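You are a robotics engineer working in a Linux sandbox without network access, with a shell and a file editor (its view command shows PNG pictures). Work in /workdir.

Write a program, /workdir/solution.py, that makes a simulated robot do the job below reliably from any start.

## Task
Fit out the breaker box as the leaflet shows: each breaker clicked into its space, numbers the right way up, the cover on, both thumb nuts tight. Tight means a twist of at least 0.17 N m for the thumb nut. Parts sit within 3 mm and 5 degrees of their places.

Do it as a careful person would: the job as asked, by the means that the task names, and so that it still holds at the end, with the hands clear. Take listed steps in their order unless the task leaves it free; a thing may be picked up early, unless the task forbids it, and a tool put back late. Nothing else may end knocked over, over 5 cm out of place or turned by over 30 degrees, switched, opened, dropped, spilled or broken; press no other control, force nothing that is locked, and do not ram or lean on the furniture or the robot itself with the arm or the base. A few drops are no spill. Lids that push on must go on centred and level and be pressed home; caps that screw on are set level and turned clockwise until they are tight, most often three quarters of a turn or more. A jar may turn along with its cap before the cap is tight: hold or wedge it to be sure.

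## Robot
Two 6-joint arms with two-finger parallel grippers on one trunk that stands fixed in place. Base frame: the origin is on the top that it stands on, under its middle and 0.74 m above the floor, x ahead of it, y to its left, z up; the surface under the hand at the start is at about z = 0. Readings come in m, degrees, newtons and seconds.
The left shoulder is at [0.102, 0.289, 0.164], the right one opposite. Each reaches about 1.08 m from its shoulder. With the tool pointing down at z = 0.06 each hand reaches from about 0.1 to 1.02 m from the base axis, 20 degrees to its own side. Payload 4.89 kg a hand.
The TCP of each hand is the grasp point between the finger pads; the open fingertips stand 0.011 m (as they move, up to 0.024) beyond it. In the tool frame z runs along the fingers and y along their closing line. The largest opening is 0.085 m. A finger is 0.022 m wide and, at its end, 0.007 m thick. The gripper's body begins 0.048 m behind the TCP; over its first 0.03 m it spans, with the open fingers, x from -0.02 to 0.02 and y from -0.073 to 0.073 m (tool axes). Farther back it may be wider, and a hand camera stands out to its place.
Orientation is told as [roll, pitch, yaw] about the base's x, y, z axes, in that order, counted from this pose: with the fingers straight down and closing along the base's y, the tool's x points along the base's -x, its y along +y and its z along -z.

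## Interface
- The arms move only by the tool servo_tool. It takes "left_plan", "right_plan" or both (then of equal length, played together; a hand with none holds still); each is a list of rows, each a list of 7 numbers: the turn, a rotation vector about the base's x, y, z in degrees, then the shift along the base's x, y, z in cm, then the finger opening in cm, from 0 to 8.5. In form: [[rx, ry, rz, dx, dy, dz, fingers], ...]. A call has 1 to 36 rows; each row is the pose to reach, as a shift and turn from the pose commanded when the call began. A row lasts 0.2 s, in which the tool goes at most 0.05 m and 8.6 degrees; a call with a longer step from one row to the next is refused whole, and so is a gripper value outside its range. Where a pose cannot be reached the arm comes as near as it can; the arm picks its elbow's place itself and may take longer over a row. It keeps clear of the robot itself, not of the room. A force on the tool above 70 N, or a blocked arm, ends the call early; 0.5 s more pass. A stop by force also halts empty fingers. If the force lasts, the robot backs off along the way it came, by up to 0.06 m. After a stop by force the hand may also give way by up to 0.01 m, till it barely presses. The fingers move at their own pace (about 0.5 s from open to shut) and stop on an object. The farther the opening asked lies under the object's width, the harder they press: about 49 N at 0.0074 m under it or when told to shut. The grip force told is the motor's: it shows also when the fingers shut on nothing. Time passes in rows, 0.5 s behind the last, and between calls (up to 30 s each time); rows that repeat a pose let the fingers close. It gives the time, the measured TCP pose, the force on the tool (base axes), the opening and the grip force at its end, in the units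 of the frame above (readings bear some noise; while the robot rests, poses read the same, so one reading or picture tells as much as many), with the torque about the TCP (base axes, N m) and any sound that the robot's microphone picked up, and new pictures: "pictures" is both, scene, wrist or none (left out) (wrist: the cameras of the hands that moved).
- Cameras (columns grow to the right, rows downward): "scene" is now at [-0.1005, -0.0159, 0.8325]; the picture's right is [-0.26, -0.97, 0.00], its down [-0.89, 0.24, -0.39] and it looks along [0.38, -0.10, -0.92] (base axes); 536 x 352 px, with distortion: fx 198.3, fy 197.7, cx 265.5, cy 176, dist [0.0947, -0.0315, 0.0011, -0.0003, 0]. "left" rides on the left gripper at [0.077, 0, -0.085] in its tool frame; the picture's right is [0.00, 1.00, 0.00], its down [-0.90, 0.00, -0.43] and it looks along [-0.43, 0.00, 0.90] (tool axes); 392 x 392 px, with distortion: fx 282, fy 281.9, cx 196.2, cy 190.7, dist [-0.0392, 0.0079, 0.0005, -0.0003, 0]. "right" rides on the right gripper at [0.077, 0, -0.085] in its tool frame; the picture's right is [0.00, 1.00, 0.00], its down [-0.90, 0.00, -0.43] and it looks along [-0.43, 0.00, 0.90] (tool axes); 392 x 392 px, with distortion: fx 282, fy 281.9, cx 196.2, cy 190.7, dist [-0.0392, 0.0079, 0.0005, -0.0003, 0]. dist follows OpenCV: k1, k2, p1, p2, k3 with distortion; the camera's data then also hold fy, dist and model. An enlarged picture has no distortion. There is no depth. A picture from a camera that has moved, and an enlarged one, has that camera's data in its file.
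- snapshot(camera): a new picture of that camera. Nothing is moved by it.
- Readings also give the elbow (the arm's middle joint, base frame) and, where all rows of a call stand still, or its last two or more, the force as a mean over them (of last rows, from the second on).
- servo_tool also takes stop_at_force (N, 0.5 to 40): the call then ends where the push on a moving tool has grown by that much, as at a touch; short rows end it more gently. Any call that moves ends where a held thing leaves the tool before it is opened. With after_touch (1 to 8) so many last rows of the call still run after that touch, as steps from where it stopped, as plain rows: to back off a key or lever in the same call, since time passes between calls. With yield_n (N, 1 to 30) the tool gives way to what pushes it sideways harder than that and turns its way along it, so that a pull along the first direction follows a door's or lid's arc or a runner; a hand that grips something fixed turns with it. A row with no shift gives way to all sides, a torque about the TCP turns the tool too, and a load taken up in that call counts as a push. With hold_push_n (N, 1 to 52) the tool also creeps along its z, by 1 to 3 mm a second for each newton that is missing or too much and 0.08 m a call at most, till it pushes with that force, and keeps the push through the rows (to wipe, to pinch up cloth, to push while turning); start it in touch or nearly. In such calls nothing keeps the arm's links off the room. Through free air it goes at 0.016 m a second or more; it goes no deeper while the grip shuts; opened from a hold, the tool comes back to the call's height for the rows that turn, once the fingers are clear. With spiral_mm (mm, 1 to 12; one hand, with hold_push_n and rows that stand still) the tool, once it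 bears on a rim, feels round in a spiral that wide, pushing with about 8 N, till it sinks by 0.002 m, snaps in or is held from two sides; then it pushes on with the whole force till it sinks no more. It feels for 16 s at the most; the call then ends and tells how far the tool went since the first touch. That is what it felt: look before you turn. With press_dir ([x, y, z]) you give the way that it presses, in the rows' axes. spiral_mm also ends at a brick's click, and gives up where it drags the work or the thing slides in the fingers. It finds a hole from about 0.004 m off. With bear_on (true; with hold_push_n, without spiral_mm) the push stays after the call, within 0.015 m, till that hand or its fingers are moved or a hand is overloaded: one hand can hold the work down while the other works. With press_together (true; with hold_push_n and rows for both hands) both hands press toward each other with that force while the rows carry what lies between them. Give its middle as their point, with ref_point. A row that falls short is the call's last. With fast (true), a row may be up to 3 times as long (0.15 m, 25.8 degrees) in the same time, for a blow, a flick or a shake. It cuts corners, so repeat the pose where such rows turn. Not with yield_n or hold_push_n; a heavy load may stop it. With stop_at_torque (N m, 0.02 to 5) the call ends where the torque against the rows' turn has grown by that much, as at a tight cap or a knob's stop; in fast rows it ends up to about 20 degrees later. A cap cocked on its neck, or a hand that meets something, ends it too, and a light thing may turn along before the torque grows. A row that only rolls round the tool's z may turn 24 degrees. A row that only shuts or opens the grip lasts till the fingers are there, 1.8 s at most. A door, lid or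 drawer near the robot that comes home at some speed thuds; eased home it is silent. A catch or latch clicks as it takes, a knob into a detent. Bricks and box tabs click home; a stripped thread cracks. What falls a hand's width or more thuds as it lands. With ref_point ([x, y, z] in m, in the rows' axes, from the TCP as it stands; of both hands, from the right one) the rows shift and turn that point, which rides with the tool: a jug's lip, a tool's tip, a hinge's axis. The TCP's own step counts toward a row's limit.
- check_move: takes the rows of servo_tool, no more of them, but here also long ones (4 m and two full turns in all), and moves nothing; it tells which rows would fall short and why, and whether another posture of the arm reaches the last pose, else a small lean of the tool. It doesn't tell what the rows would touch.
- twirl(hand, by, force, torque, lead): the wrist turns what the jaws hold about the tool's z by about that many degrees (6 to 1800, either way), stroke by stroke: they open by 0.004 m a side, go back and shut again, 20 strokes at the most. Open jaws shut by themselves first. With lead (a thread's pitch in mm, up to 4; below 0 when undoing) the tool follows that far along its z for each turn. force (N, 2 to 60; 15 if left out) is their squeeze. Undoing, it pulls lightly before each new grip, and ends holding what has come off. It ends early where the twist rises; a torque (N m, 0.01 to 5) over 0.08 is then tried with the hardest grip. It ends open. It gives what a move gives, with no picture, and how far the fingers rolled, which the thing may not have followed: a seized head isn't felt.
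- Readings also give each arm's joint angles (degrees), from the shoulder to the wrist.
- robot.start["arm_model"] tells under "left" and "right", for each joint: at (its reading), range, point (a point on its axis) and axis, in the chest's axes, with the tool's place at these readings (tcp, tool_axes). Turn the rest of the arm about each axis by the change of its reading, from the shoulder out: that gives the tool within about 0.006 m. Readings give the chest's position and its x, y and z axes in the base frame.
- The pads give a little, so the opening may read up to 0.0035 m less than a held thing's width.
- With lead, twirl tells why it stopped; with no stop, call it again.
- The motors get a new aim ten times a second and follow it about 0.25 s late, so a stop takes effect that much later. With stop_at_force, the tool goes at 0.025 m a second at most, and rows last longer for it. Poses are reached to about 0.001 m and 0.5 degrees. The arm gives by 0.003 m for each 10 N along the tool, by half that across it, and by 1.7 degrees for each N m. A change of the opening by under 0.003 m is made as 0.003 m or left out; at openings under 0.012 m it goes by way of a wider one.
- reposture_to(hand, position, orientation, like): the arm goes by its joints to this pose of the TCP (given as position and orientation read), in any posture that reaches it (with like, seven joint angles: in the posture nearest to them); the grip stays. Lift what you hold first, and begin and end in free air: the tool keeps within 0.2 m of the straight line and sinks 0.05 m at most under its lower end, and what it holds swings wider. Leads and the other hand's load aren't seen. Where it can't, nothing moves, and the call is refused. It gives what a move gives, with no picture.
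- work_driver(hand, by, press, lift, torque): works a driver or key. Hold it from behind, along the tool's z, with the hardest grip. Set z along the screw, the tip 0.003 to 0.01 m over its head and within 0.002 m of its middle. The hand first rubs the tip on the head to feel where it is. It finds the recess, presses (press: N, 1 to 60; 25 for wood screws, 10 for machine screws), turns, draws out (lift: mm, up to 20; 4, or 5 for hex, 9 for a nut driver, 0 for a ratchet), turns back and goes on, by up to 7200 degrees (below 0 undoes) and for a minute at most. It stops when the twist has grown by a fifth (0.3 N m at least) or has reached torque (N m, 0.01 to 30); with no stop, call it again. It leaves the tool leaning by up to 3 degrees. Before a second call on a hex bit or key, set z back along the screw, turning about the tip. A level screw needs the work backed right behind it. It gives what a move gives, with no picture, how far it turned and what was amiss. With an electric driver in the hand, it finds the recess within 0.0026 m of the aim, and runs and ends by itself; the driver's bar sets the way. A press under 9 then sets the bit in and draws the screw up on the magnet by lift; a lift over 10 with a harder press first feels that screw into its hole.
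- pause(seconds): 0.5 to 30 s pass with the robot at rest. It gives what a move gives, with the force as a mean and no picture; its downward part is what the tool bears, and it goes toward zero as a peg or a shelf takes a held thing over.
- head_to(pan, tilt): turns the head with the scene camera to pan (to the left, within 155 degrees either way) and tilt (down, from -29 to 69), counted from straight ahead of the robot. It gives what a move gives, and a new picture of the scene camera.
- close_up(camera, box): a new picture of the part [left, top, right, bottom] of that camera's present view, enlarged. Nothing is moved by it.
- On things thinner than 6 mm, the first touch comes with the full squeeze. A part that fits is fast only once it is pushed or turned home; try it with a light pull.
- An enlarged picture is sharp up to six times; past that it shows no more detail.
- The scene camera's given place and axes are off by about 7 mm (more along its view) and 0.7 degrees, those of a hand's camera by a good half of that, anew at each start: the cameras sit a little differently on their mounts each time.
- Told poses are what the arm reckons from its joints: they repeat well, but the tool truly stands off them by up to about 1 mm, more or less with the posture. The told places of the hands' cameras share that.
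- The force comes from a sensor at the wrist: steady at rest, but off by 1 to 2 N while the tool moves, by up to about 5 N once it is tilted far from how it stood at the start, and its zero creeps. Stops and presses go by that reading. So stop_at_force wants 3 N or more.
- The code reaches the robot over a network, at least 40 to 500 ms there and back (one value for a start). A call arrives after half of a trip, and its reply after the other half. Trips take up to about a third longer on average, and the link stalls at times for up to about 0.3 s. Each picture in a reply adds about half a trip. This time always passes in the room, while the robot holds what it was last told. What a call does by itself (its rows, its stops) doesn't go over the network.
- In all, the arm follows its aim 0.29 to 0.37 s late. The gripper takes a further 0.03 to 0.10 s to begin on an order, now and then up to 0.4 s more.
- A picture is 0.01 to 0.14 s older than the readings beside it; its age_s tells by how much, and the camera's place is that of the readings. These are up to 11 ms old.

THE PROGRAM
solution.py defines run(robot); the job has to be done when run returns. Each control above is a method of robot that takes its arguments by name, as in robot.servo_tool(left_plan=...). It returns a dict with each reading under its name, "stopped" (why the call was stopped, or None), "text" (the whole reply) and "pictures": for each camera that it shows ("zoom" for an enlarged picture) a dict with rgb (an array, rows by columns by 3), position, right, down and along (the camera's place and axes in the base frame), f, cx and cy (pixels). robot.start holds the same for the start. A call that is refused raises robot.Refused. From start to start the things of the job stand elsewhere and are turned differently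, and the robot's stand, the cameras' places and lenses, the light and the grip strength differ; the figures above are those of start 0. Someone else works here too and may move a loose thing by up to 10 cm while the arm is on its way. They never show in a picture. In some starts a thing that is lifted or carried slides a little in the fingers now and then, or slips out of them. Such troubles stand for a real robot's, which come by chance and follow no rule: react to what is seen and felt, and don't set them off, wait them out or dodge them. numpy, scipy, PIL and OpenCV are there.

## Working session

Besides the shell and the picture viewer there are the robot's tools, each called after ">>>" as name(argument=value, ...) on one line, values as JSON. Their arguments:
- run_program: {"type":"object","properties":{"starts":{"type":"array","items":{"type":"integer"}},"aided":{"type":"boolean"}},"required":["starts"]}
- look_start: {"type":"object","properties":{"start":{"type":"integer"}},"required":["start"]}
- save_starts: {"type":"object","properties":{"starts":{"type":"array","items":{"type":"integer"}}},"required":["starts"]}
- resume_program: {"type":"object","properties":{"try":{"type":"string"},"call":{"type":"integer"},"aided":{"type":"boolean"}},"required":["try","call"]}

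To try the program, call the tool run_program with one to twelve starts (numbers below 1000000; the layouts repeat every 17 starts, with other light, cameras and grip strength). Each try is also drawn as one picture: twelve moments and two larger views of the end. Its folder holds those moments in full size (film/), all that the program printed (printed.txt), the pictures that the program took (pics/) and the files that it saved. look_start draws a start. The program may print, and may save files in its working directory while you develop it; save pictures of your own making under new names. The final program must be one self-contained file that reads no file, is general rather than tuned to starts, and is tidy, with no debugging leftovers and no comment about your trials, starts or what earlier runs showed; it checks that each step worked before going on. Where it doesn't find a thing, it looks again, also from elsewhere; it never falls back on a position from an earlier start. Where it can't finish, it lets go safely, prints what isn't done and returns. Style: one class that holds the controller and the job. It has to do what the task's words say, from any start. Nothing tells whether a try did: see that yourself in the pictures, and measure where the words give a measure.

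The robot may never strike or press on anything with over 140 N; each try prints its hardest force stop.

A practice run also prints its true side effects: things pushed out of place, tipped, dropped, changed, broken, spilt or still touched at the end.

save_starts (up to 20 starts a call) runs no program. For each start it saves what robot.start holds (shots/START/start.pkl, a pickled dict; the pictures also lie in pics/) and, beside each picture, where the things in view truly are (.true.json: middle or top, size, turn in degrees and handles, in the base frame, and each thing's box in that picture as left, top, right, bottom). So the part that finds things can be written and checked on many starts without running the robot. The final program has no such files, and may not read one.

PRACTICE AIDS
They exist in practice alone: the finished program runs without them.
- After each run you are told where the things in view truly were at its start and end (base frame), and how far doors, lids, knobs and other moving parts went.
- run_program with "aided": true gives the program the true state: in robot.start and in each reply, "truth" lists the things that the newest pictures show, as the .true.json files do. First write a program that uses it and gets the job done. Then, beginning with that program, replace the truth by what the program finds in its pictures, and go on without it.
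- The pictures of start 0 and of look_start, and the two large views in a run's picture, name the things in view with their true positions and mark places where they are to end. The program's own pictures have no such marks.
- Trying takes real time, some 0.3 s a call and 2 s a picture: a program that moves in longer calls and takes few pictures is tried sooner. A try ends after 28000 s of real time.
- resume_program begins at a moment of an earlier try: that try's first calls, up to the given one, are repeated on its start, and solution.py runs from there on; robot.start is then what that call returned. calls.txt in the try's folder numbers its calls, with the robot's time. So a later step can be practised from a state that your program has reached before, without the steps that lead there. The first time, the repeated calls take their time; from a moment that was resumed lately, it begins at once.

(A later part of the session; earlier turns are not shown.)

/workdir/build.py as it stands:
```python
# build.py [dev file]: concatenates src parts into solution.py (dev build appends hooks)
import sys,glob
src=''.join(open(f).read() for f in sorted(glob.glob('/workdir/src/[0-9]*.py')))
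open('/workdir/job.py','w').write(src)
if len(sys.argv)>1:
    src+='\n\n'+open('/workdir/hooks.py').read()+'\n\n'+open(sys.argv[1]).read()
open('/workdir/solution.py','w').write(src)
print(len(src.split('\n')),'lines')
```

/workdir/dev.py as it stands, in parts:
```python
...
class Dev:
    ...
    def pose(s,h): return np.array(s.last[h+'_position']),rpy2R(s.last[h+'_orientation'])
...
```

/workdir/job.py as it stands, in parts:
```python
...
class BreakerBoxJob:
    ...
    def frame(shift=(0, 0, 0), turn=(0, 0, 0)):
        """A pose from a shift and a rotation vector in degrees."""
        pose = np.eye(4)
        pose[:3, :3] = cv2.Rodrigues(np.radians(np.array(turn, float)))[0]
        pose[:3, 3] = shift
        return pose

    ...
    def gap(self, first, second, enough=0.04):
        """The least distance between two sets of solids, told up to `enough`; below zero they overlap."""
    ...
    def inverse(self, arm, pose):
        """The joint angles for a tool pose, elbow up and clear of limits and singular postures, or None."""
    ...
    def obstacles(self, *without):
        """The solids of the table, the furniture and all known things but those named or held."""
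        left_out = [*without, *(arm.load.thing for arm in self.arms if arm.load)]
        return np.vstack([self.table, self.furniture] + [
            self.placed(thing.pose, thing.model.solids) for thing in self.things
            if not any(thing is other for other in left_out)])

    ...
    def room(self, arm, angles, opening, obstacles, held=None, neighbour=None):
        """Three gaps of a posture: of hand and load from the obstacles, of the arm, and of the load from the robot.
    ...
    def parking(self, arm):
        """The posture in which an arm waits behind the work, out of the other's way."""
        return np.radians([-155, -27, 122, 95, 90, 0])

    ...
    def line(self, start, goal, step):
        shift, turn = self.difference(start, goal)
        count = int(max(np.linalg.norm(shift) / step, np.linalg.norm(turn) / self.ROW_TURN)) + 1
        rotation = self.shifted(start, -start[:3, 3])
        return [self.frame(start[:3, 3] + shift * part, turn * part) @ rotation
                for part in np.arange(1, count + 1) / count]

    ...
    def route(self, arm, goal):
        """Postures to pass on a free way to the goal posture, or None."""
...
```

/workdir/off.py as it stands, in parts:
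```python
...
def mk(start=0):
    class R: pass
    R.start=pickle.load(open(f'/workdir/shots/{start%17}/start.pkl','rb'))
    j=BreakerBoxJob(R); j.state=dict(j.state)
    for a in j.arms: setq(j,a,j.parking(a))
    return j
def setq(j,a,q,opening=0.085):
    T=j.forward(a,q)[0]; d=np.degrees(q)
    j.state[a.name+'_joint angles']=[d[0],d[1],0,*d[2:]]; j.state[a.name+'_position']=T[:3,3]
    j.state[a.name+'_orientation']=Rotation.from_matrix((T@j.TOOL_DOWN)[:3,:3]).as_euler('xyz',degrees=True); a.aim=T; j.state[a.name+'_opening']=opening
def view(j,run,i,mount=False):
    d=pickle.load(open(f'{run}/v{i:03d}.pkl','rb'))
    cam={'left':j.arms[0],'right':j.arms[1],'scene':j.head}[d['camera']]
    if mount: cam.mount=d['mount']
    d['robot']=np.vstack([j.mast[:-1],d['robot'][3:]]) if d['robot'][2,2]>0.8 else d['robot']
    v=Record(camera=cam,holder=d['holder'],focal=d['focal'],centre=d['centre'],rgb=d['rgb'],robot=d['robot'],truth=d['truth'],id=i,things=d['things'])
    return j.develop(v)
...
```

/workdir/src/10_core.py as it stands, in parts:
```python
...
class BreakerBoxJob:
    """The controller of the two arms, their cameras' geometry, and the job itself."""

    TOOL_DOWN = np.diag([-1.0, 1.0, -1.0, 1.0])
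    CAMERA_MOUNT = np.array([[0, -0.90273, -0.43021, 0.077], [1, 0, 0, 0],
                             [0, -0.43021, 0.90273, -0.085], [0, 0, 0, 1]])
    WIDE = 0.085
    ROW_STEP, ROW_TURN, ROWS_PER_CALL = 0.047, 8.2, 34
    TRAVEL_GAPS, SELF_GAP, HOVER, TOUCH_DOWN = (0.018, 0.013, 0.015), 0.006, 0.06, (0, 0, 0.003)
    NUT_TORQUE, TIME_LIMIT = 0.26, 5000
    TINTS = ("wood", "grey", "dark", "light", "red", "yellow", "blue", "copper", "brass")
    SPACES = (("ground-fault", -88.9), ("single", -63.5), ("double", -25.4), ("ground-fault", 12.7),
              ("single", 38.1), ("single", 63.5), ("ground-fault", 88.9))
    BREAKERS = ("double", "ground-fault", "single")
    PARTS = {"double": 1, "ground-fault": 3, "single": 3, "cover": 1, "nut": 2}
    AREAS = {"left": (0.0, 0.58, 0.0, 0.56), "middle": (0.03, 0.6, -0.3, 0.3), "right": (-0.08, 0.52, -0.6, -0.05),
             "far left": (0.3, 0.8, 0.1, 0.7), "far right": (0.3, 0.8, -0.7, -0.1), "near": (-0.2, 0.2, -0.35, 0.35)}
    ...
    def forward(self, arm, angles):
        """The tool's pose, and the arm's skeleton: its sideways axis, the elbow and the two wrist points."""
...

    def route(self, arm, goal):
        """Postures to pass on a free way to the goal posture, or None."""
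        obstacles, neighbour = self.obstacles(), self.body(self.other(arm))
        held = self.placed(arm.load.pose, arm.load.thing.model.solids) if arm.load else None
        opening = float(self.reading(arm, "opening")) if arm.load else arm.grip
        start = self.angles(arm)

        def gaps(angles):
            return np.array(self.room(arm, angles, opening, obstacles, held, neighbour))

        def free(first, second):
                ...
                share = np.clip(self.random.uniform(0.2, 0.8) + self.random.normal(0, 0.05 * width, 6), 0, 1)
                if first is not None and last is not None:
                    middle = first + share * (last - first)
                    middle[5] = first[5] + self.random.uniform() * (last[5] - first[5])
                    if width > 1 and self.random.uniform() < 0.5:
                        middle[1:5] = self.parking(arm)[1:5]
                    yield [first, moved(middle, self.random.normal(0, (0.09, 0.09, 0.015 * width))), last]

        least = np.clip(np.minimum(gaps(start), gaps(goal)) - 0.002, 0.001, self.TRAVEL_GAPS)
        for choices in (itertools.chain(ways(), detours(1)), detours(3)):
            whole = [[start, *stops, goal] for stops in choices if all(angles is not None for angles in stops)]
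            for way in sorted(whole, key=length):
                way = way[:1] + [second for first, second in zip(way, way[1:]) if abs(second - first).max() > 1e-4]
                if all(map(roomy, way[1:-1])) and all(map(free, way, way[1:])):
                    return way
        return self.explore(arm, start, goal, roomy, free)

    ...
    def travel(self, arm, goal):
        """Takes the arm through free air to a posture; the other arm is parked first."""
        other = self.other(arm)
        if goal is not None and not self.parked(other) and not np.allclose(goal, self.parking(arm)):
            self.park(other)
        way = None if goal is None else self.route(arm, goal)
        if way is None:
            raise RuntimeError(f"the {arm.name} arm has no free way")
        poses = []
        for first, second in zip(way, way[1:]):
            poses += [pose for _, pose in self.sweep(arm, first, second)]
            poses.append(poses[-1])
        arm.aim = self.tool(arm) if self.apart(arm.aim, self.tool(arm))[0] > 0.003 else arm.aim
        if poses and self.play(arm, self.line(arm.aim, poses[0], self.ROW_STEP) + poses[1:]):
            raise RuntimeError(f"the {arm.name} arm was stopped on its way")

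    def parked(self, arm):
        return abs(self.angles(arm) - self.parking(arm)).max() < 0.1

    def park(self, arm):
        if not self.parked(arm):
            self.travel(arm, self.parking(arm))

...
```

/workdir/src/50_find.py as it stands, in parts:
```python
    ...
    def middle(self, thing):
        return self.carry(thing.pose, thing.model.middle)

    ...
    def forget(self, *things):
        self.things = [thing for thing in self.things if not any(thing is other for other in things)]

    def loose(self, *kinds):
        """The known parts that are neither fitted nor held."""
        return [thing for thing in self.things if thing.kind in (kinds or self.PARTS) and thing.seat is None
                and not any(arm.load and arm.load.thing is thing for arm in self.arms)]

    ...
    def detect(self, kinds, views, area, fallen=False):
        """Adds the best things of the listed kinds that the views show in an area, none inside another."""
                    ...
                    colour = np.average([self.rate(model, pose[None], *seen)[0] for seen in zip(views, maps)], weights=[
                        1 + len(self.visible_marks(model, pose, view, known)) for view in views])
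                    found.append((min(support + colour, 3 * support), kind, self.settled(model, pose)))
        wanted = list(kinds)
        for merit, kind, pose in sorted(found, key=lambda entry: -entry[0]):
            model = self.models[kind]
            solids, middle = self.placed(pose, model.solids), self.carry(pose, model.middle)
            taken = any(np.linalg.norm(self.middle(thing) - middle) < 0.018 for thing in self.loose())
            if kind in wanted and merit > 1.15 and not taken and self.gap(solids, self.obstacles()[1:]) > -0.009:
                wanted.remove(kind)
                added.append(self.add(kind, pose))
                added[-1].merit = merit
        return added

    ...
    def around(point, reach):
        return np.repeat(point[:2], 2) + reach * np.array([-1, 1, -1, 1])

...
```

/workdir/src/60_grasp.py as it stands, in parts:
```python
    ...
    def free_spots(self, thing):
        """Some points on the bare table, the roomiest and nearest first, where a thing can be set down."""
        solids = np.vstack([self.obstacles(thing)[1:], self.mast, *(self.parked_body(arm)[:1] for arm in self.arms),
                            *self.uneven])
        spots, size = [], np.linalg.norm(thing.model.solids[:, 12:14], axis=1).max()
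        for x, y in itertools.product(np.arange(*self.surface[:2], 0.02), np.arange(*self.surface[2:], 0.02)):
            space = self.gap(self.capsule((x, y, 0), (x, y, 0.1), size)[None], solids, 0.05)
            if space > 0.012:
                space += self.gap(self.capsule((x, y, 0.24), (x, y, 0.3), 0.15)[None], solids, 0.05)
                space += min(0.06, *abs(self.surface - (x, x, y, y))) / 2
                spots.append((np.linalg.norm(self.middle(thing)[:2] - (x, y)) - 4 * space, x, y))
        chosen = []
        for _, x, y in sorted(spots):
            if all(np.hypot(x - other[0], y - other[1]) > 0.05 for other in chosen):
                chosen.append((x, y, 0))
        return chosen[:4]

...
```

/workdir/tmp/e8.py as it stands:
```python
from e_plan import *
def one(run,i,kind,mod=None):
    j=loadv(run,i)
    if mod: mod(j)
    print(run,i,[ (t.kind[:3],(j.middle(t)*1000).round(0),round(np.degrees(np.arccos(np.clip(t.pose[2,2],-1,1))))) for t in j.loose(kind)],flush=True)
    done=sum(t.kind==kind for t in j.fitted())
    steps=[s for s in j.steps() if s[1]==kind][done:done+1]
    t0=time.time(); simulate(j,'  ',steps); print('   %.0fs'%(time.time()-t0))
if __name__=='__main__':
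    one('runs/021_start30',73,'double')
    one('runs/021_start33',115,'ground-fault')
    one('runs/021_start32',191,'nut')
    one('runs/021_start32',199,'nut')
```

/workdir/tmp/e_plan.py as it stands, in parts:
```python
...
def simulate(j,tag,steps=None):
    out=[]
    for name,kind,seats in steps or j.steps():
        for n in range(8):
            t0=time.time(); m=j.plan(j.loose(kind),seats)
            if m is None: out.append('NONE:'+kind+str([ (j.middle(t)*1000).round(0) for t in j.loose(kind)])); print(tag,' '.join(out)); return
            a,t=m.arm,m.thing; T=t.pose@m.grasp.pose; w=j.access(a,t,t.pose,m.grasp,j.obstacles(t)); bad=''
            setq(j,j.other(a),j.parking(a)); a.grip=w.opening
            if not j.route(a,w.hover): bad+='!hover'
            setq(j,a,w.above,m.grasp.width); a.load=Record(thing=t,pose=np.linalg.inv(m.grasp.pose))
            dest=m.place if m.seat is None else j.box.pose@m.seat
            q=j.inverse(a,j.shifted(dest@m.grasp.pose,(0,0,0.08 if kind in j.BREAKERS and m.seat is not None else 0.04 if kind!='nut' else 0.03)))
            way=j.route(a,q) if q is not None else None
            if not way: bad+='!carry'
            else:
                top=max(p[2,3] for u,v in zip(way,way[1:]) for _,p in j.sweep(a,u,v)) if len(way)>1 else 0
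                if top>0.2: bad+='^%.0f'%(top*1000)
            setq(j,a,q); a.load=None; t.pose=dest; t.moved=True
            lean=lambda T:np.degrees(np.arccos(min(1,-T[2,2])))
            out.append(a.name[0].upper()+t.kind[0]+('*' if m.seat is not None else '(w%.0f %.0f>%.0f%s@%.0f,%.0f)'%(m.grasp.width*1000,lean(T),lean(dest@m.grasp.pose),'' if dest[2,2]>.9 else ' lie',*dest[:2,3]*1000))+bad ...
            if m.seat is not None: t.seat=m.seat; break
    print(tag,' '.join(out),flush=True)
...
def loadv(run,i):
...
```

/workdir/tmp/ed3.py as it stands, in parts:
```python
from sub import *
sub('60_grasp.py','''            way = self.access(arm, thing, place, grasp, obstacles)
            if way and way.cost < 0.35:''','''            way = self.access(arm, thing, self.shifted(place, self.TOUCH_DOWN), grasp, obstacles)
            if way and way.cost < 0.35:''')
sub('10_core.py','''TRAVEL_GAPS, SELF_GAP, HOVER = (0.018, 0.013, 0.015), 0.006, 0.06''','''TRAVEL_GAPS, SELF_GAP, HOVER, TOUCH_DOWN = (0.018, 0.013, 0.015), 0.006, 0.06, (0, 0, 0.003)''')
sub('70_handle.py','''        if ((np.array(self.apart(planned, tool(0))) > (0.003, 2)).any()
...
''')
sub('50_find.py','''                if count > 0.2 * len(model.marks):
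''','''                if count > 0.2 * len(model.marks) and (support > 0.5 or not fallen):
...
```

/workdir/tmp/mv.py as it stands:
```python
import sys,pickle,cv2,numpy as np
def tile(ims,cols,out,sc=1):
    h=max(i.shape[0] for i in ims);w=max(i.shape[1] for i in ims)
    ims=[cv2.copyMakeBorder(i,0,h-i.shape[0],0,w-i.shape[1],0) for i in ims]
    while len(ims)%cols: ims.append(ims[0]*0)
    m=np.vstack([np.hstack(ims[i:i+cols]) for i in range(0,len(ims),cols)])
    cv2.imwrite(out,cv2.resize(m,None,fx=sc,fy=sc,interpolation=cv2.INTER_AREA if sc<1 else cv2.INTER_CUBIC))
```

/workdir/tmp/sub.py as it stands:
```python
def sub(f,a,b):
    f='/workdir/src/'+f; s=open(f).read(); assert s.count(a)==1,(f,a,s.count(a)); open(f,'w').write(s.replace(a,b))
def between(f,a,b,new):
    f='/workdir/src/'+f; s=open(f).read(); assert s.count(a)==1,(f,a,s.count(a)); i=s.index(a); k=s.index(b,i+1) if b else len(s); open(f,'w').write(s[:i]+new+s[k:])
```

```bash
cd /workdir; cat > tmp/ed5.py <<'E'
from sub import *
sub('50_find.py','''            if kind in wanted and merit > 1.15 and not taken and self.gap(solids, self.obstacles()[1:]) > -0.009:
''','''            sunk = self.gap(solids, self.obstacles()[1:]) < -0.008 * merit
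            if kind in wanted and merit > 1.15 and not taken and not sunk:
''')
E
cd tmp; python ed5.py; cd ..; python build.py
cat > tmp/e9.py <<'E'
from e8 import *
run='runs/017_start27'
j=loadv(run,109); vs=[view(j,run,i,True) for i in (109,110,111,112)]
t0=time.time(); r=j.detect(['single'],vs,j.around(np.array([0.44,0.0,0]),0.16),True); print([(j.middle(t),t.merit,t.pose[2,2]) for t in r],time.time()-t0)
steps=[s for s in j.steps() if s[1]=='single'][2:3]
if r: simulate(j,'',steps)
E
cat > tmp/e10.py <<'E'
from e8 import *
j=loadv('runs/021_start25',117); rng=np.random.default_rng(1); n=0
j.forget(*j.loose('single'))
t00=time.time()
while n<40 and time.time()-t00<400:
    a=j.arms[n%4!=3]; sgn=1 if a.name=='right' else -1
    T=j.frame((rng.uniform(0.25,0.55),sgn*rng.uniform(0.25,0.5),0.2),(0,0,rng.uniform(0,360)))@j.frame(turn=(0,rng.uniform(0,50),0))@j.frame(turn=(0,0,rng.choice([0,90,180,270])))@j.TOOL_DOWN
    q=j.inverse(a,T)
    if q is None: continue
    for b in j.arms: setq(j,b,j.parking(b))
    r=j.room(a,q,0.085,j.obstacles())
    if min(r)<0.006: continue
    setq(j,a,q); n+=1; t0=time.time(); w=j.route(a,j.parking(a))
    print(a.name,np.degrees(q).round(),None if w is None else len(w),'%.1fs'%(time.time()-t0),flush=True)
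E
export PYTHONPATH=$PYTHONPATH:/workdir/tmp OMP_NUM_THREADS=1;  timeout 560 python tmp/e10.py > tmp/o6.txt 2>&1 & timeout 560 python tmp/e9.py; wait; cat tmp/o6.txt
```

```text
1801 lines
[(array([0.466, 0.013, 0.034]), np.float64(1.8204506597710106), np.float64(-0.6851453154098686))] 23.57301688194275
 Ls(w45 44>33 lie@574,350)[11s] Ls(w25 45>45@557,380) Ls*
right [ 59.  33.  72. 118.  83.  60.] 3 1.7s
right [ 52.  42.  53.  83.  67. -30.] 3 2.1s
right [  62.   52.   57.  153.  105. -165.] 3 1.7s
left [  57.   45.   65.  141.   61. -129.] 3 4.1s
right [ 54.  56.  29.  83. 106. -81.] 4 1.5s
right [52. 48. 43. 91. 90. 89.] 5 3.1s
right [ 56.  30.  80. 129.  93.  98.] 4 2.3s
left [ 62.  53.  53. 143. 114. -61.] 4 5.1s
right [53. 53. 36. 97. 96. 37.] 3 1.4s
right [ 58.  56.  31.  91. 108. -14.] 3 1.0s
right [ 54.  60.  37. 127.  63.  52.] 4 1.6s
left [ 58.  48.  59. 145.  80.  77.] 3 0.4s
right [  47.   44.   53.  104.   84. -127.] 4 1.6s
right [ 67.  33.  75. 122. 103.  43.] 3 1.3s
right [  56.   56.   39.  122.   76. -115.] 3 2.1s
left [  74.   44.   69.  145.  128. -135.] 3 2.8s
right [ 52.  58.  44. 143.  83.  83.] 4 2.1s
right [ 61.  44.  71. 152.  61. -33.] 4 2.2s
right [ 60.  36.  64. 100.  90.  66.] 4 1.7s
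left [57. 37. 63. 98. 92. 17.] 4 0.7s
right [  72.   32.   87.  150.  117. -143.] 3 2.2s
right [  50.   33.   81.  131.   56. -152.] 5 2.9s
right [ 69.  37.  67. 114. 115. 159.] 5 4.1s
left [ 55.  38.  68. 124. 102. 123.] 4 3.9s
right [ 54.  47.  48. 105.  88. 171.] 3 1.7s
right [ 52.  52.  40. 102. 107. -31.] 4 2.2s
right [47. 56. 29. 87. 90. 96.] 4 1.3s
left [  51.   33.   76.  127.   80. -118.] 3 2.8s
right [ 62.  52.  46. 126.  95. -81.] 4 2.9s
right [ 77.  48.  53.  98. 135.   3.] 6 2.6s
right [ 54.  41.  72. 147. 109. 116.] 4 2.1s
left [ 59.  28.  92. 154.  73. -24.] 5 0.9s
right [ 56.  42.  59. 117.  87. -11.] 4 3.2s
right [59. 35. 65. 97. 88. 33.] 3 1.5s
right [ 57.  55.  30.  83.  78. 172.] 4 1.4s
left [ 76.  35.  76. 116. 133.  83.] 4 0.7s
right [  67.   32.   90.  160.  108. -159.] 3 2.3s
right [51. 51. 38. 92. 94. 52.] 4 2.2s
right [ 55.  44.  50.  88.  73. -20.] 3 2.4s
left [ 58.  35.  66. 106.  93. -52.] 3 3.1s
```

```bash
cd /workdir; ls runs | tr '\n' ' '; echo; for f in runs/0{17,18,19,20,21}*/log.txt; do awk -v f=$f '/INDUCED/{ind=1;next} /slipped out/ && /MISHAP/{ if(!ind) print f": "$0" || "plan; ind=0} / plan /{plan=$0; ind=0}' $f; done | cut -c1-260
```

```text
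002_start1 003_start0 004_start0 005_start0 006_start0 007_start0 008_start0 008_start1 008_start2 008_start3 008_start4 008_start5 008_start6 008_start7 008_start8 009_start0 009_start4 009_start8 010_start0 010_start1 010_start10 010_start11 010_start12 010_start13 010_start2 010_start3 010_start5 010_start6 010_start7 010_start9 011_start13 011_start3 012_start3 013_start3 014_start3 015_start3 016_start3 017_start17 017_start18 017_start19 017_start21 017_start22 017_start23 017_start24 017_start25 017_start26 017_start27 017_start28 017_start29 020_start13 020_start3 021_start17 021_start19 021_start20 021_start22 021_start23 021_start25 021_start28 021_start29 021_start30 021_start31 021_start32 021_start33 
runs/017_start25/log.txt: [54 157s] MISHAP the double has slipped out  v 22 || [47 141s] plan left double@[104.6, 293.7, 32.7] tilt 88 w76 lean 33 to [478.0, 409.0] lean 30 up 0 cpu 1.0
runs/017_start26/log.txt: [172 371s] MISHAP the single has slipped out  v 52 || [165 358s] plan left single@[431.7, 251.6, 16.1] tilt 99 w76 lean 61 to [580.0, 349.0] lean 38 up 1 cpu 0.4
runs/017_start27/log.txt: [323 814s] MISHAP the single has slipped out  v 95 || [316 798s] plan left single@[515.9, 410.5, 12.7] tilt 90 w76 lean 53 to [557.0, 420.0] lean 38 up 1 cpu 0.8
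runs/021_start20/log.txt: [435 1085s] MISHAP the cover has slipped out  v 128 lost [324.0, -335.0, 78.0] || [423 1055s] plan right cover@[327.7, -340.6, 36.9] tilt 0 w3 lean 0 SEAT cpu 0.0
runs/021_start22/log.txt: [56 183s] MISHAP the double has slipped out  v 22 lost [184.0, 348.0, 93.0] || [46 162s] plan left double@[184.3, 347.9, 33.6] tilt 90 w76 lean 30 to [530.0, 325.0] lean 30 up 0 cpu 1.7
runs/021_start22/log.txt: [106 336s] MISHAP the double has slipped out  v 35 lost [511.0, 371.0, 63.0] || [96 317s] plan left double@[500.7, 341.8, 25.1] tilt 90 w76 lean 23 to [500.0, 342.0] lean 68 up 1 cpu 0.5
runs/021_start22/log.txt: [148 444s] MISHAP the double has slipped out  v 48 lost [500.0, 342.0, 49.0] || [140 429s] plan left double@[500.7, 342.0, 34.5] tilt 0 w44 lean 0 SEAT cpu 0.0
runs/021_start22/log.txt: [243 650s] MISHAP the ground-fault has slipped out  v 74 lost [500.0, 343.0, 103.0] || [233 624s] plan left ground-fault@[219.6, 156.8, 21.1] tilt 90 w76 lean 37 to [500.0, 342.0] lean 52 up 1 cpu 0.6
runs/021_start22/log.txt: [310 834s] MISHAP the ground-fault has slipped out  v 95 lost [501.0, 342.0, 93.0] || [301 818s] plan left ground-fault@[500.7, 342.7, 34.5] tilt 0 w44 lean 0 SEAT cpu 0.0
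runs/021_start22/log.txt: [381 994s] MISHAP the single has slipped out  v 115 lost [344.0, 149.0, 81.0] || [372 976s] plan left single@[343.7, 149.5, 21.2] tilt 90 w76 lean 0 to [483.0, 372.0] lean 0 up 0 cpu 3.9
runs/021_start22/log.txt: [468 1182s] MISHAP the single has slipped out  v 139 lost [491.0, 321.0, 56.0] || [458 1162s] plan left single@[347.2, 148.9, 21.3] tilt 90 w76 lean 0 to [483.0, 372.0] lean 0 up 0 cpu 2.9
runs/021_start25/log.txt: [77 230s] MISHAP the double has slipped out  v 27 lost [492.0, 312.0, 84.0] || [67 209s] plan left double@[493.5, 313.1, 25.1] tilt 90 w76 lean 52 to [493.0, 314.0] lean 38 up 1 cpu 1.0
runs/021_start25/log.txt: [273 714s] MISHAP the ground-fault has slipped out  v 81 lost [403.0, 177.0, 106.0] || [263 694s] plan left ground-fault@[473.4, 313.4, 34.5] tilt 0 w44 lean 0 SEAT cpu 0.0
runs/021_start28/log.txt: [334 746s] MISHAP the single has slipped out  v 98 lost [553.0, 363.0, 94.0] || [325 734s] plan left single@[553.7, 364.6, 34.5] tilt 0 w44 lean 0 SEAT cpu 0.0
runs/021_start28/log.txt: [359 823s] MISHAP the single has slipped out  v 106 lost [286.0, 71.0, 131.0] || [349 804s] plan left single@[561.6, 371.4, 34.5] tilt 0 w44 lean 0 SEAT cpu 0.0
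runs/021_start28/log.txt: [500 1242s] MISHAP the single has slipped out  v 149 lost [554.0, 364.0, 53.0] || [490 1222s] plan left single@[399.0, 188.1, 20.9] tilt 90 w76 lean 0 to [524.0, 347.0] lean 0 up 0 cpu 3.2
runs/021_start32/log.txt: [56 185s] MISHAP the double has slipped out  v 22 lost [77.0, 566.0, 59.0] || [46 161s] plan left double@[198.7, 442.9, 33.2] tilt 90 w44 lean 68 to [580.0, 440.0] lean 23 up 1 cpu 0.4
runs/021_start32/log.txt: [169 463s] MISHAP the ground-fault has slipped out  v 55 lost [342.0, 313.0, 58.0] || [161 450s] plan left ground-fault@[342.8, 313.1, 43.5] tilt 0 w44 lean 0 SEAT cpu 0.0
runs/021_start32/log.txt: [370 990s] MISHAP the single has slipped out  v 112 lost [467.0, 353.0, 66.0] || [360 966s] plan right single@[368.0, 256.1, 20.9] tilt 90 w44 lean 30 to [560.0, 380.0] lean 60 up 1 cpu 1.9
runs/021_start32/log.txt: [472 1218s] MISHAP the single has slipped out  v 138 lost [504.0, 363.0, 113.0] || [462 1199s] plan left single@[560.5, 439.8, 34.5] tilt 0 w44 lean 0 SEAT cpu 0.0
runs/021_start32/log.txt: [515 1335s] MISHAP the single has slipped out  v 151 lost [406.0, 338.0, 112.0] || [504 1310s] plan left single@[559.6, 440.9, 34.5] tilt 0 w44 lean 0 SEAT cpu 0.0
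runs/021_start32/log.txt: [629 1625s] MISHAP the nut has slipped out  v 185 lost [309.0, -206.0, 103.0] || [619 1607s] plan left nut@[214.5, -332.7, 16.7] tilt 0 w25 lean 0 SEAT cpu 0.2awk: fatal: cannot open file `runs/018*/log.txt' for reading: No such file or directory
awk: fatal: cannot open file `runs/019*/log.txt' for reading: No such file or directory
```

```bash
cd /workdir; cat > tmp/t_drop.py <<'E'
Dev.DROPS=0.1
Dev.TIME_LIMIT=1900
def droprow(self,n): return n-1 if self.rng.uniform()<0.35 else int(n*self.rng.uniform()**0.6)
Dev.droprow=droprow
E
PYTHONPATH=$PYTHONPATH:/workdir/tmp python - <<'E'
from off import *
ims=[]
for s in (0,3,5,8,11,15):
    j=mk(s); p=j.robot.start['pictures']['scene']
    # top-down warp of z=0 plane
    X,Y=np.meshgrid(np.linspace(0.9,-0.6,375),np.linspace(1.0,-1.0,500),indexing='ij')
    P=np.dstack([X,Y,0*X])-p['position']; l=np.dstack([P@p[k] for k in ('right','down','along')])
    u=(l[...,0]/l[...,2]); v=l[...,1]/l[...,2]; r2=u*u+v*v; d=p.get('dist',[0]*5); f=1+d[0]*r2+d[1]*r2*r2
    mx=(u*f*p['f']+p['cx']).astype(np.float32); my=(v*f*p['f']+p['cy']).astype(np.float32); mx[(r2>2.6)|(l[...,2]<0)]=-5
    im=cv2.remap(p['rgb'][:,:,::-1],mx,my,cv2.INTER_LINEAR)
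    for x in np.arange(-0.4,0.9,0.2): cv2.line(im,(0,int((0.9-x)*250)),(500,int((0.9-x)*250)),(0,255,0) if abs(x)>0.01 else (0,0,255),1)
    for y in np.arange(-0.8,0.9,0.2): cv2.line(im,(int((1-y)*250),0),(int((1-y)*250),375),(0,255,0) if abs(y)>0.01 else (0,0,255),1)
    ims.append(im)
cv2.imwrite('tmp/a.png',np.vstack([np.hstack(ims[:3]),np.hstack(ims[3:])]))
E
```

```text
(no output)
```

View /workdir/tmp/a.png

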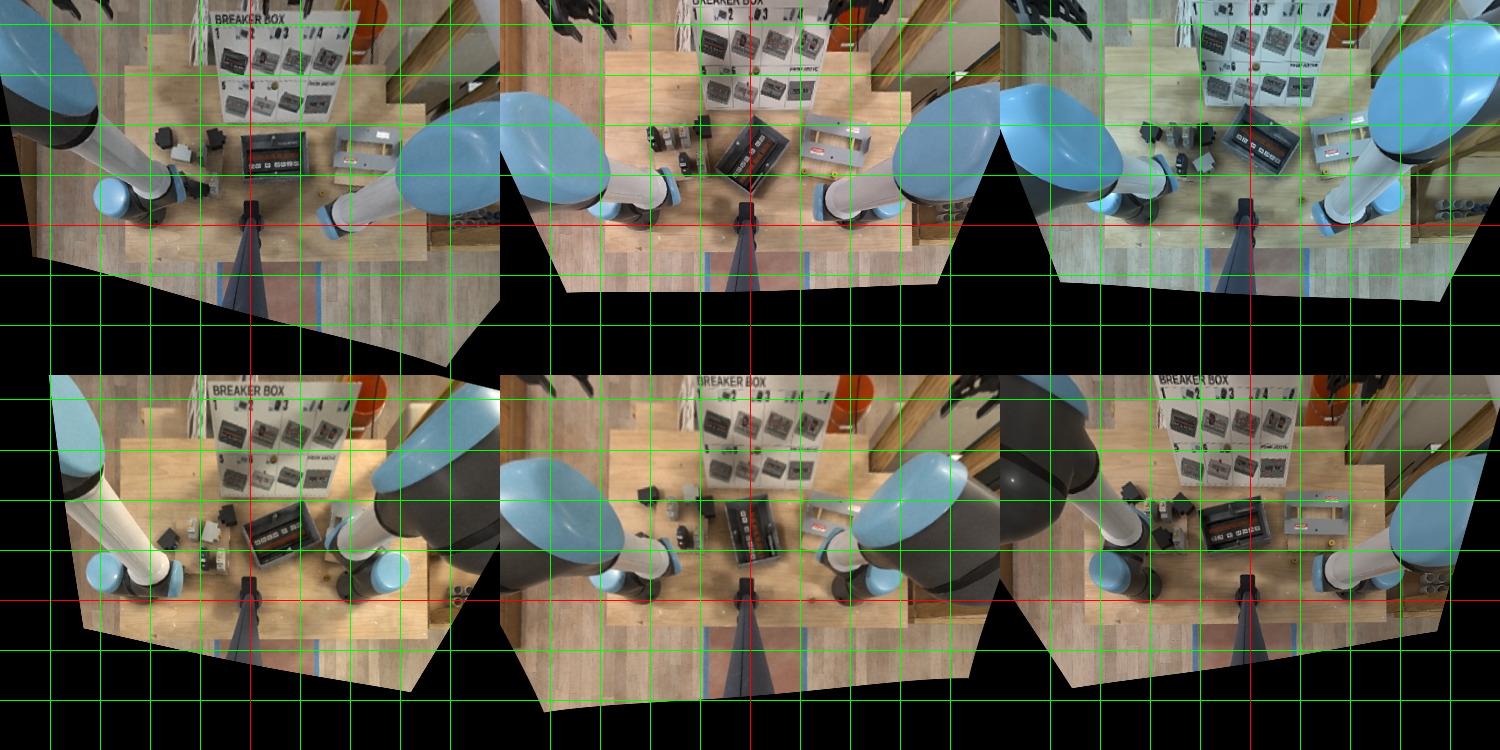

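```bash
cd /workdir; cat > tmp/ed6.py <<'E'
from sub import *
sub('10_core.py','''    def route(self, arm, goal):
        """Postures to pass on a free way to the goal posture, or None."""
''','''    def inland(self, point):
        """How far a point lies within the known part of the table."""
        return ((np.repeat(point[:2], 2) - self.surface) * [1, -1, 1, -1]).min()

    def route(self, arm, goal, over_table=False):
        """Postures to pass on a free way to the goal posture, or None."""
''')
sub('10_core.py','''            return np.array(self.room(arm, angles, opening, obstacles, held, neighbour))
''','''            inland = self.inland(self.forward(arm, angles)[0][:3, 3]) + 0.03 if over_table else 1
            return np.array([*self.room(arm, angles, opening, obstacles, held, neighbour), inland])
''')
sub('10_core.py','''        least = np.clip(np.minimum(gaps(start), gaps(goal)) - 0.002, 0.001, self.TRAVEL_GAPS)
''','''        least = np.clip(np.minimum(gaps(start), gaps(goal)) - 0.002, (0.001, 0.001, 0.001, -1), self.TRAVEL_GAPS)
''')
sub('10_core.py','(0.018, 0.013, 0.015), 0.006','(0.018, 0.013, 0.015, 0), 0.006')
sub('10_core.py','''        """Takes the arm through free air to a posture; the other arm is parked first."""
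        other = self.other(arm)
        if goal is not None and not self.parked(other) and not np.allclose(goal, self.parking(arm)):
            self.park(other)
        way = None if goal is None else self.route(arm, goal)
        if way is None:
''','''        """Takes the arm through free air to a posture, a load over the table if it can. The other arm parks first."""
        if goal is None:
            raise RuntimeError(f"the {arm.name} arm doesn't reach there")
        if not np.allclose(goal, self.parking(arm)):
            self.park(self.other(arm))
        way = (arm.load and self.route(arm, goal, over_table=True)) or self.route(arm, goal)
        if way is None:
''')
sub('60_grasp.py','''                space += min(0.06, *abs(self.surface - (x, x, y, y))) / 2
''','''                space += 0.75 * min(0.07, self.inland((x, y)))
''')
E
cd tmp; python ed6.py; cd ..; python build.py
sed -i 's/way=j.route(a,q) if q is not None else None/t1=time.time(); way=j.route(a,q,True) if q is not None else None\n            if not way and q is not None: bad+="!over"; way=j.route(a,q)\n            if time.time()-t1>5: bad+="r%.0fs"%(time.time()-t1)/' tmp/e_plan.py
export PYTHONPATH=$PYTHONPATH:/workdir/tmp OMP_NUM_THREADS=1
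timeout 570 python tmp/e_plan.py runs/021_start{17,19,20,22,23,25} runs/017_start{18,21} > tmp/o6.txt 2>&1 & timeout 570 python tmp/e_plan.py runs/021_start{28,29,30,31,32,33} runs/017_start{24,26,27}; wait; cat tmp/o6.txt
```

```text
1807 lines
021_start28 Ld(w44 41>38@554,384) Ld* Lg* Lg* Lg(w76 25>68@554,364) Lg* Ls* Ls(w44 68>23@554,364) Ls* Rs(w76 46>45@554,384)r10s^257[16s] Ls* Rc* Ln* Rn(w25 30>30@154,-196) Ln*
021_start29 Ld(w44 44>52@491,340) Ld* Lg* Lg* Lg* Ls* Ls(w76 30>60@491,340) Ls* Ls(w44 65>23@491,360) Ls* Rc* Ln* Ln*
021_start30 Ld(w76 60>38@560,380)[6s] Ld* Lg* Lg* Lg(w76 27>60@540,360) Lg* Ls* Ls* Ls(w76 39>52@560,380) Ls* Rc* Rn* Ln*
021_start31 Ld(w44 30>60@366,160)^201 Ld* Lg* Rg* Ls(w44 0>0@366,160)[9s] Lg(w76 8>8 lie@116,143) Lg(w44 67>23@146,160) Lg* Ls* Ls* Rs* Rc* Ln* Ln*
021_start32 Ld(w44 68>23@560,440)^202 Ld* Lg* Lg* Lg* Ls(w44 45>45@400,140)r6s[7s] Ls* Ls(w76 23>68@560,440) Ls* Ls(w76 55>38@560,440) Ls* Rc* Rn* Ln*[7s]
021_start33 Rd(w76 3>8 lie@501,364)[10s] Ld(w76 45>45@536,364) Ld* Lg* Lg* Lg(w76 0>0 lie@553,334) Lg(w76 45>45@536,364) Lg* Ls* Ls(w44 68>23@536,344) Ls* Ls(w76 10>8 lie@566,346) Ls(w76 45>45@536,364) Ls* Rc* Ln* Rn(w25 45>45@156,-196) Ln*
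017_start24 Ld(w76 27>30 lie@530,383) Ld(w76 37>52@500,400) Ld* Lg* Lg* Lg(w76 22>60@480,380) Lg* Ls(w44 52>38@480,380) Ls* Ls(w44 30>60@480,380)[5s] Ls* Ls(w76 45>45@480,380) Ls* Rc* Ln* Ln*
017_start26 Ld(w44 30>60@560,349) Ld* Lg* Lg* Lg* Ls* Ls(w76 54>45@360,109) Ls* Ls(w76 38>52@560,369) Ls* Rc* Ln* Ln*
017_start27 Ld(w76 15>15 lie@574,350) Ld(w76 45>45@557,380) Ld* Lg(w76 45>45@537,380) Lg* Rg(w44 45>45@537,360) Lg* Lg(w76 0>0 lie@567,343) Lg(w76 45>45@537,360) Lg* Ls* Ls(w44 68>23@537,360) Ls* Ls(w76 6>8 lie@554,350) Ls(w76 45>45@537,380) Ls* Rc* Ln* Ln*
021_start17 Rs(w44 38>52@478,334)r5s[7s] Rd(w76 15>15 lie@455,404) Ld(w76 52>38@538,434) Ld* Lg* Lg* Lg(w44 52>38@538,434) Lg* Ls* Ls(w76 50>45@478,354) Ls* Ls(w76 9>8 lie@461,364) Ls(w76 30>60@478,334) Ls* Rc* Ln* Ln*
021_start19 Ld(w76 30>30 lie@577,390) Ld(w76 52>38@560,420) Ld* Lg* Lg* Lg(w76 22>68@560,420) Lg* Ls(w76 23>60@120,180) Ls* Ls(w76 22>68@560,420) Ls* Rs(w76 23>68@120,180) Ls* Rc* Ln* Rn(w25 30>30@340,-180) Rn*
021_start20 Ld(w44 43>52@520,360)[5s] Ld* Lg* Lg* Lg* Ls* Ls* Ls(w44 68>23@520,360) Ls* Rc* Rn* Ln*[12s]
021_start22 Ld(w76 22>23 lie@530,325) Ld(w76 22>68@500,342) Ld* Lg* Lg* Lg(w76 37>52@500,342) Lg* Ls* Ls(w76 0>0 lie@483,372) Ls(w76 30>60@500,342) Ls* Ls(w76 9>8 lie@530,345) Ls(w76 37>52@500,362) Ls* Rc* Ln* Ln*
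021_start23 Rd(w76 15>15 lie@533,355) Ld(w76 45>45@567,355) Ld* Lg(w76 22>68@527,335) Lg* Lg(w76 3>8 lie@510,365) Lg(w76 30>60@527,335) Lg* Ls(w76 19>68@527,335) Lg(w76 53>38@587,435) Lg* Ls* Ls(w76 54>45@547,375) Ls* Ls(w76 38>52@527,335) Ls* Rc* Ln* Rn(w25 30>30@147,-205) Ln*
021_start25 Ld(w76 35>30 lie@491,284) Ld(w76 45>45@473,314) Ld* Lg* Lg* Lg(w44 45>45@473,314) Lg* Ls* Ls(w76 44>45@473,314) Ls* Rs(w76 34>52@473,314)[6s] Ls* Rc*r7s[7s] Ln*[8s] Rn(w25 45>45@293,-286) Rn*
017_start18 Rd(w44 45>45@66,180)^201[6s] Ld* Lg(w76 47>45@566,400) Lg* Lg(w76 38>52@566,400) Lg* Lg(w76 38>52@86,180) Lg* Ls* Ls(w76 36>45@566,420) Ls* Ls(w44 68>23@566,400)^205 Ls* Rc* Ln* Rn(w25 30>30@306,-180) Rn*
017_start21 Rd(w44 23>68@180,-164)r5s^217[11s] Rd* Lg(w76 7>0 lie@560,411)[5s] Lg(w76 30>60@560,376) Lg* Lg(w76 10>8 lie@543,406) Lg(w76 30>60@560,376) Lg* Lg(w76 30>30 lie@560,342) Lg(w76 45>45@560,376) Lg* Ls* Ls* Ls(w76 50>45@560,376) Ls* Rc* Ln* Rn(w25 30>30@180,-184)[9s] Rn*
```

```bash
cd /workdir; cp -r src tmp/src_v3; python build.py tmp/t_drop.py
```

```text
1929 lines
```

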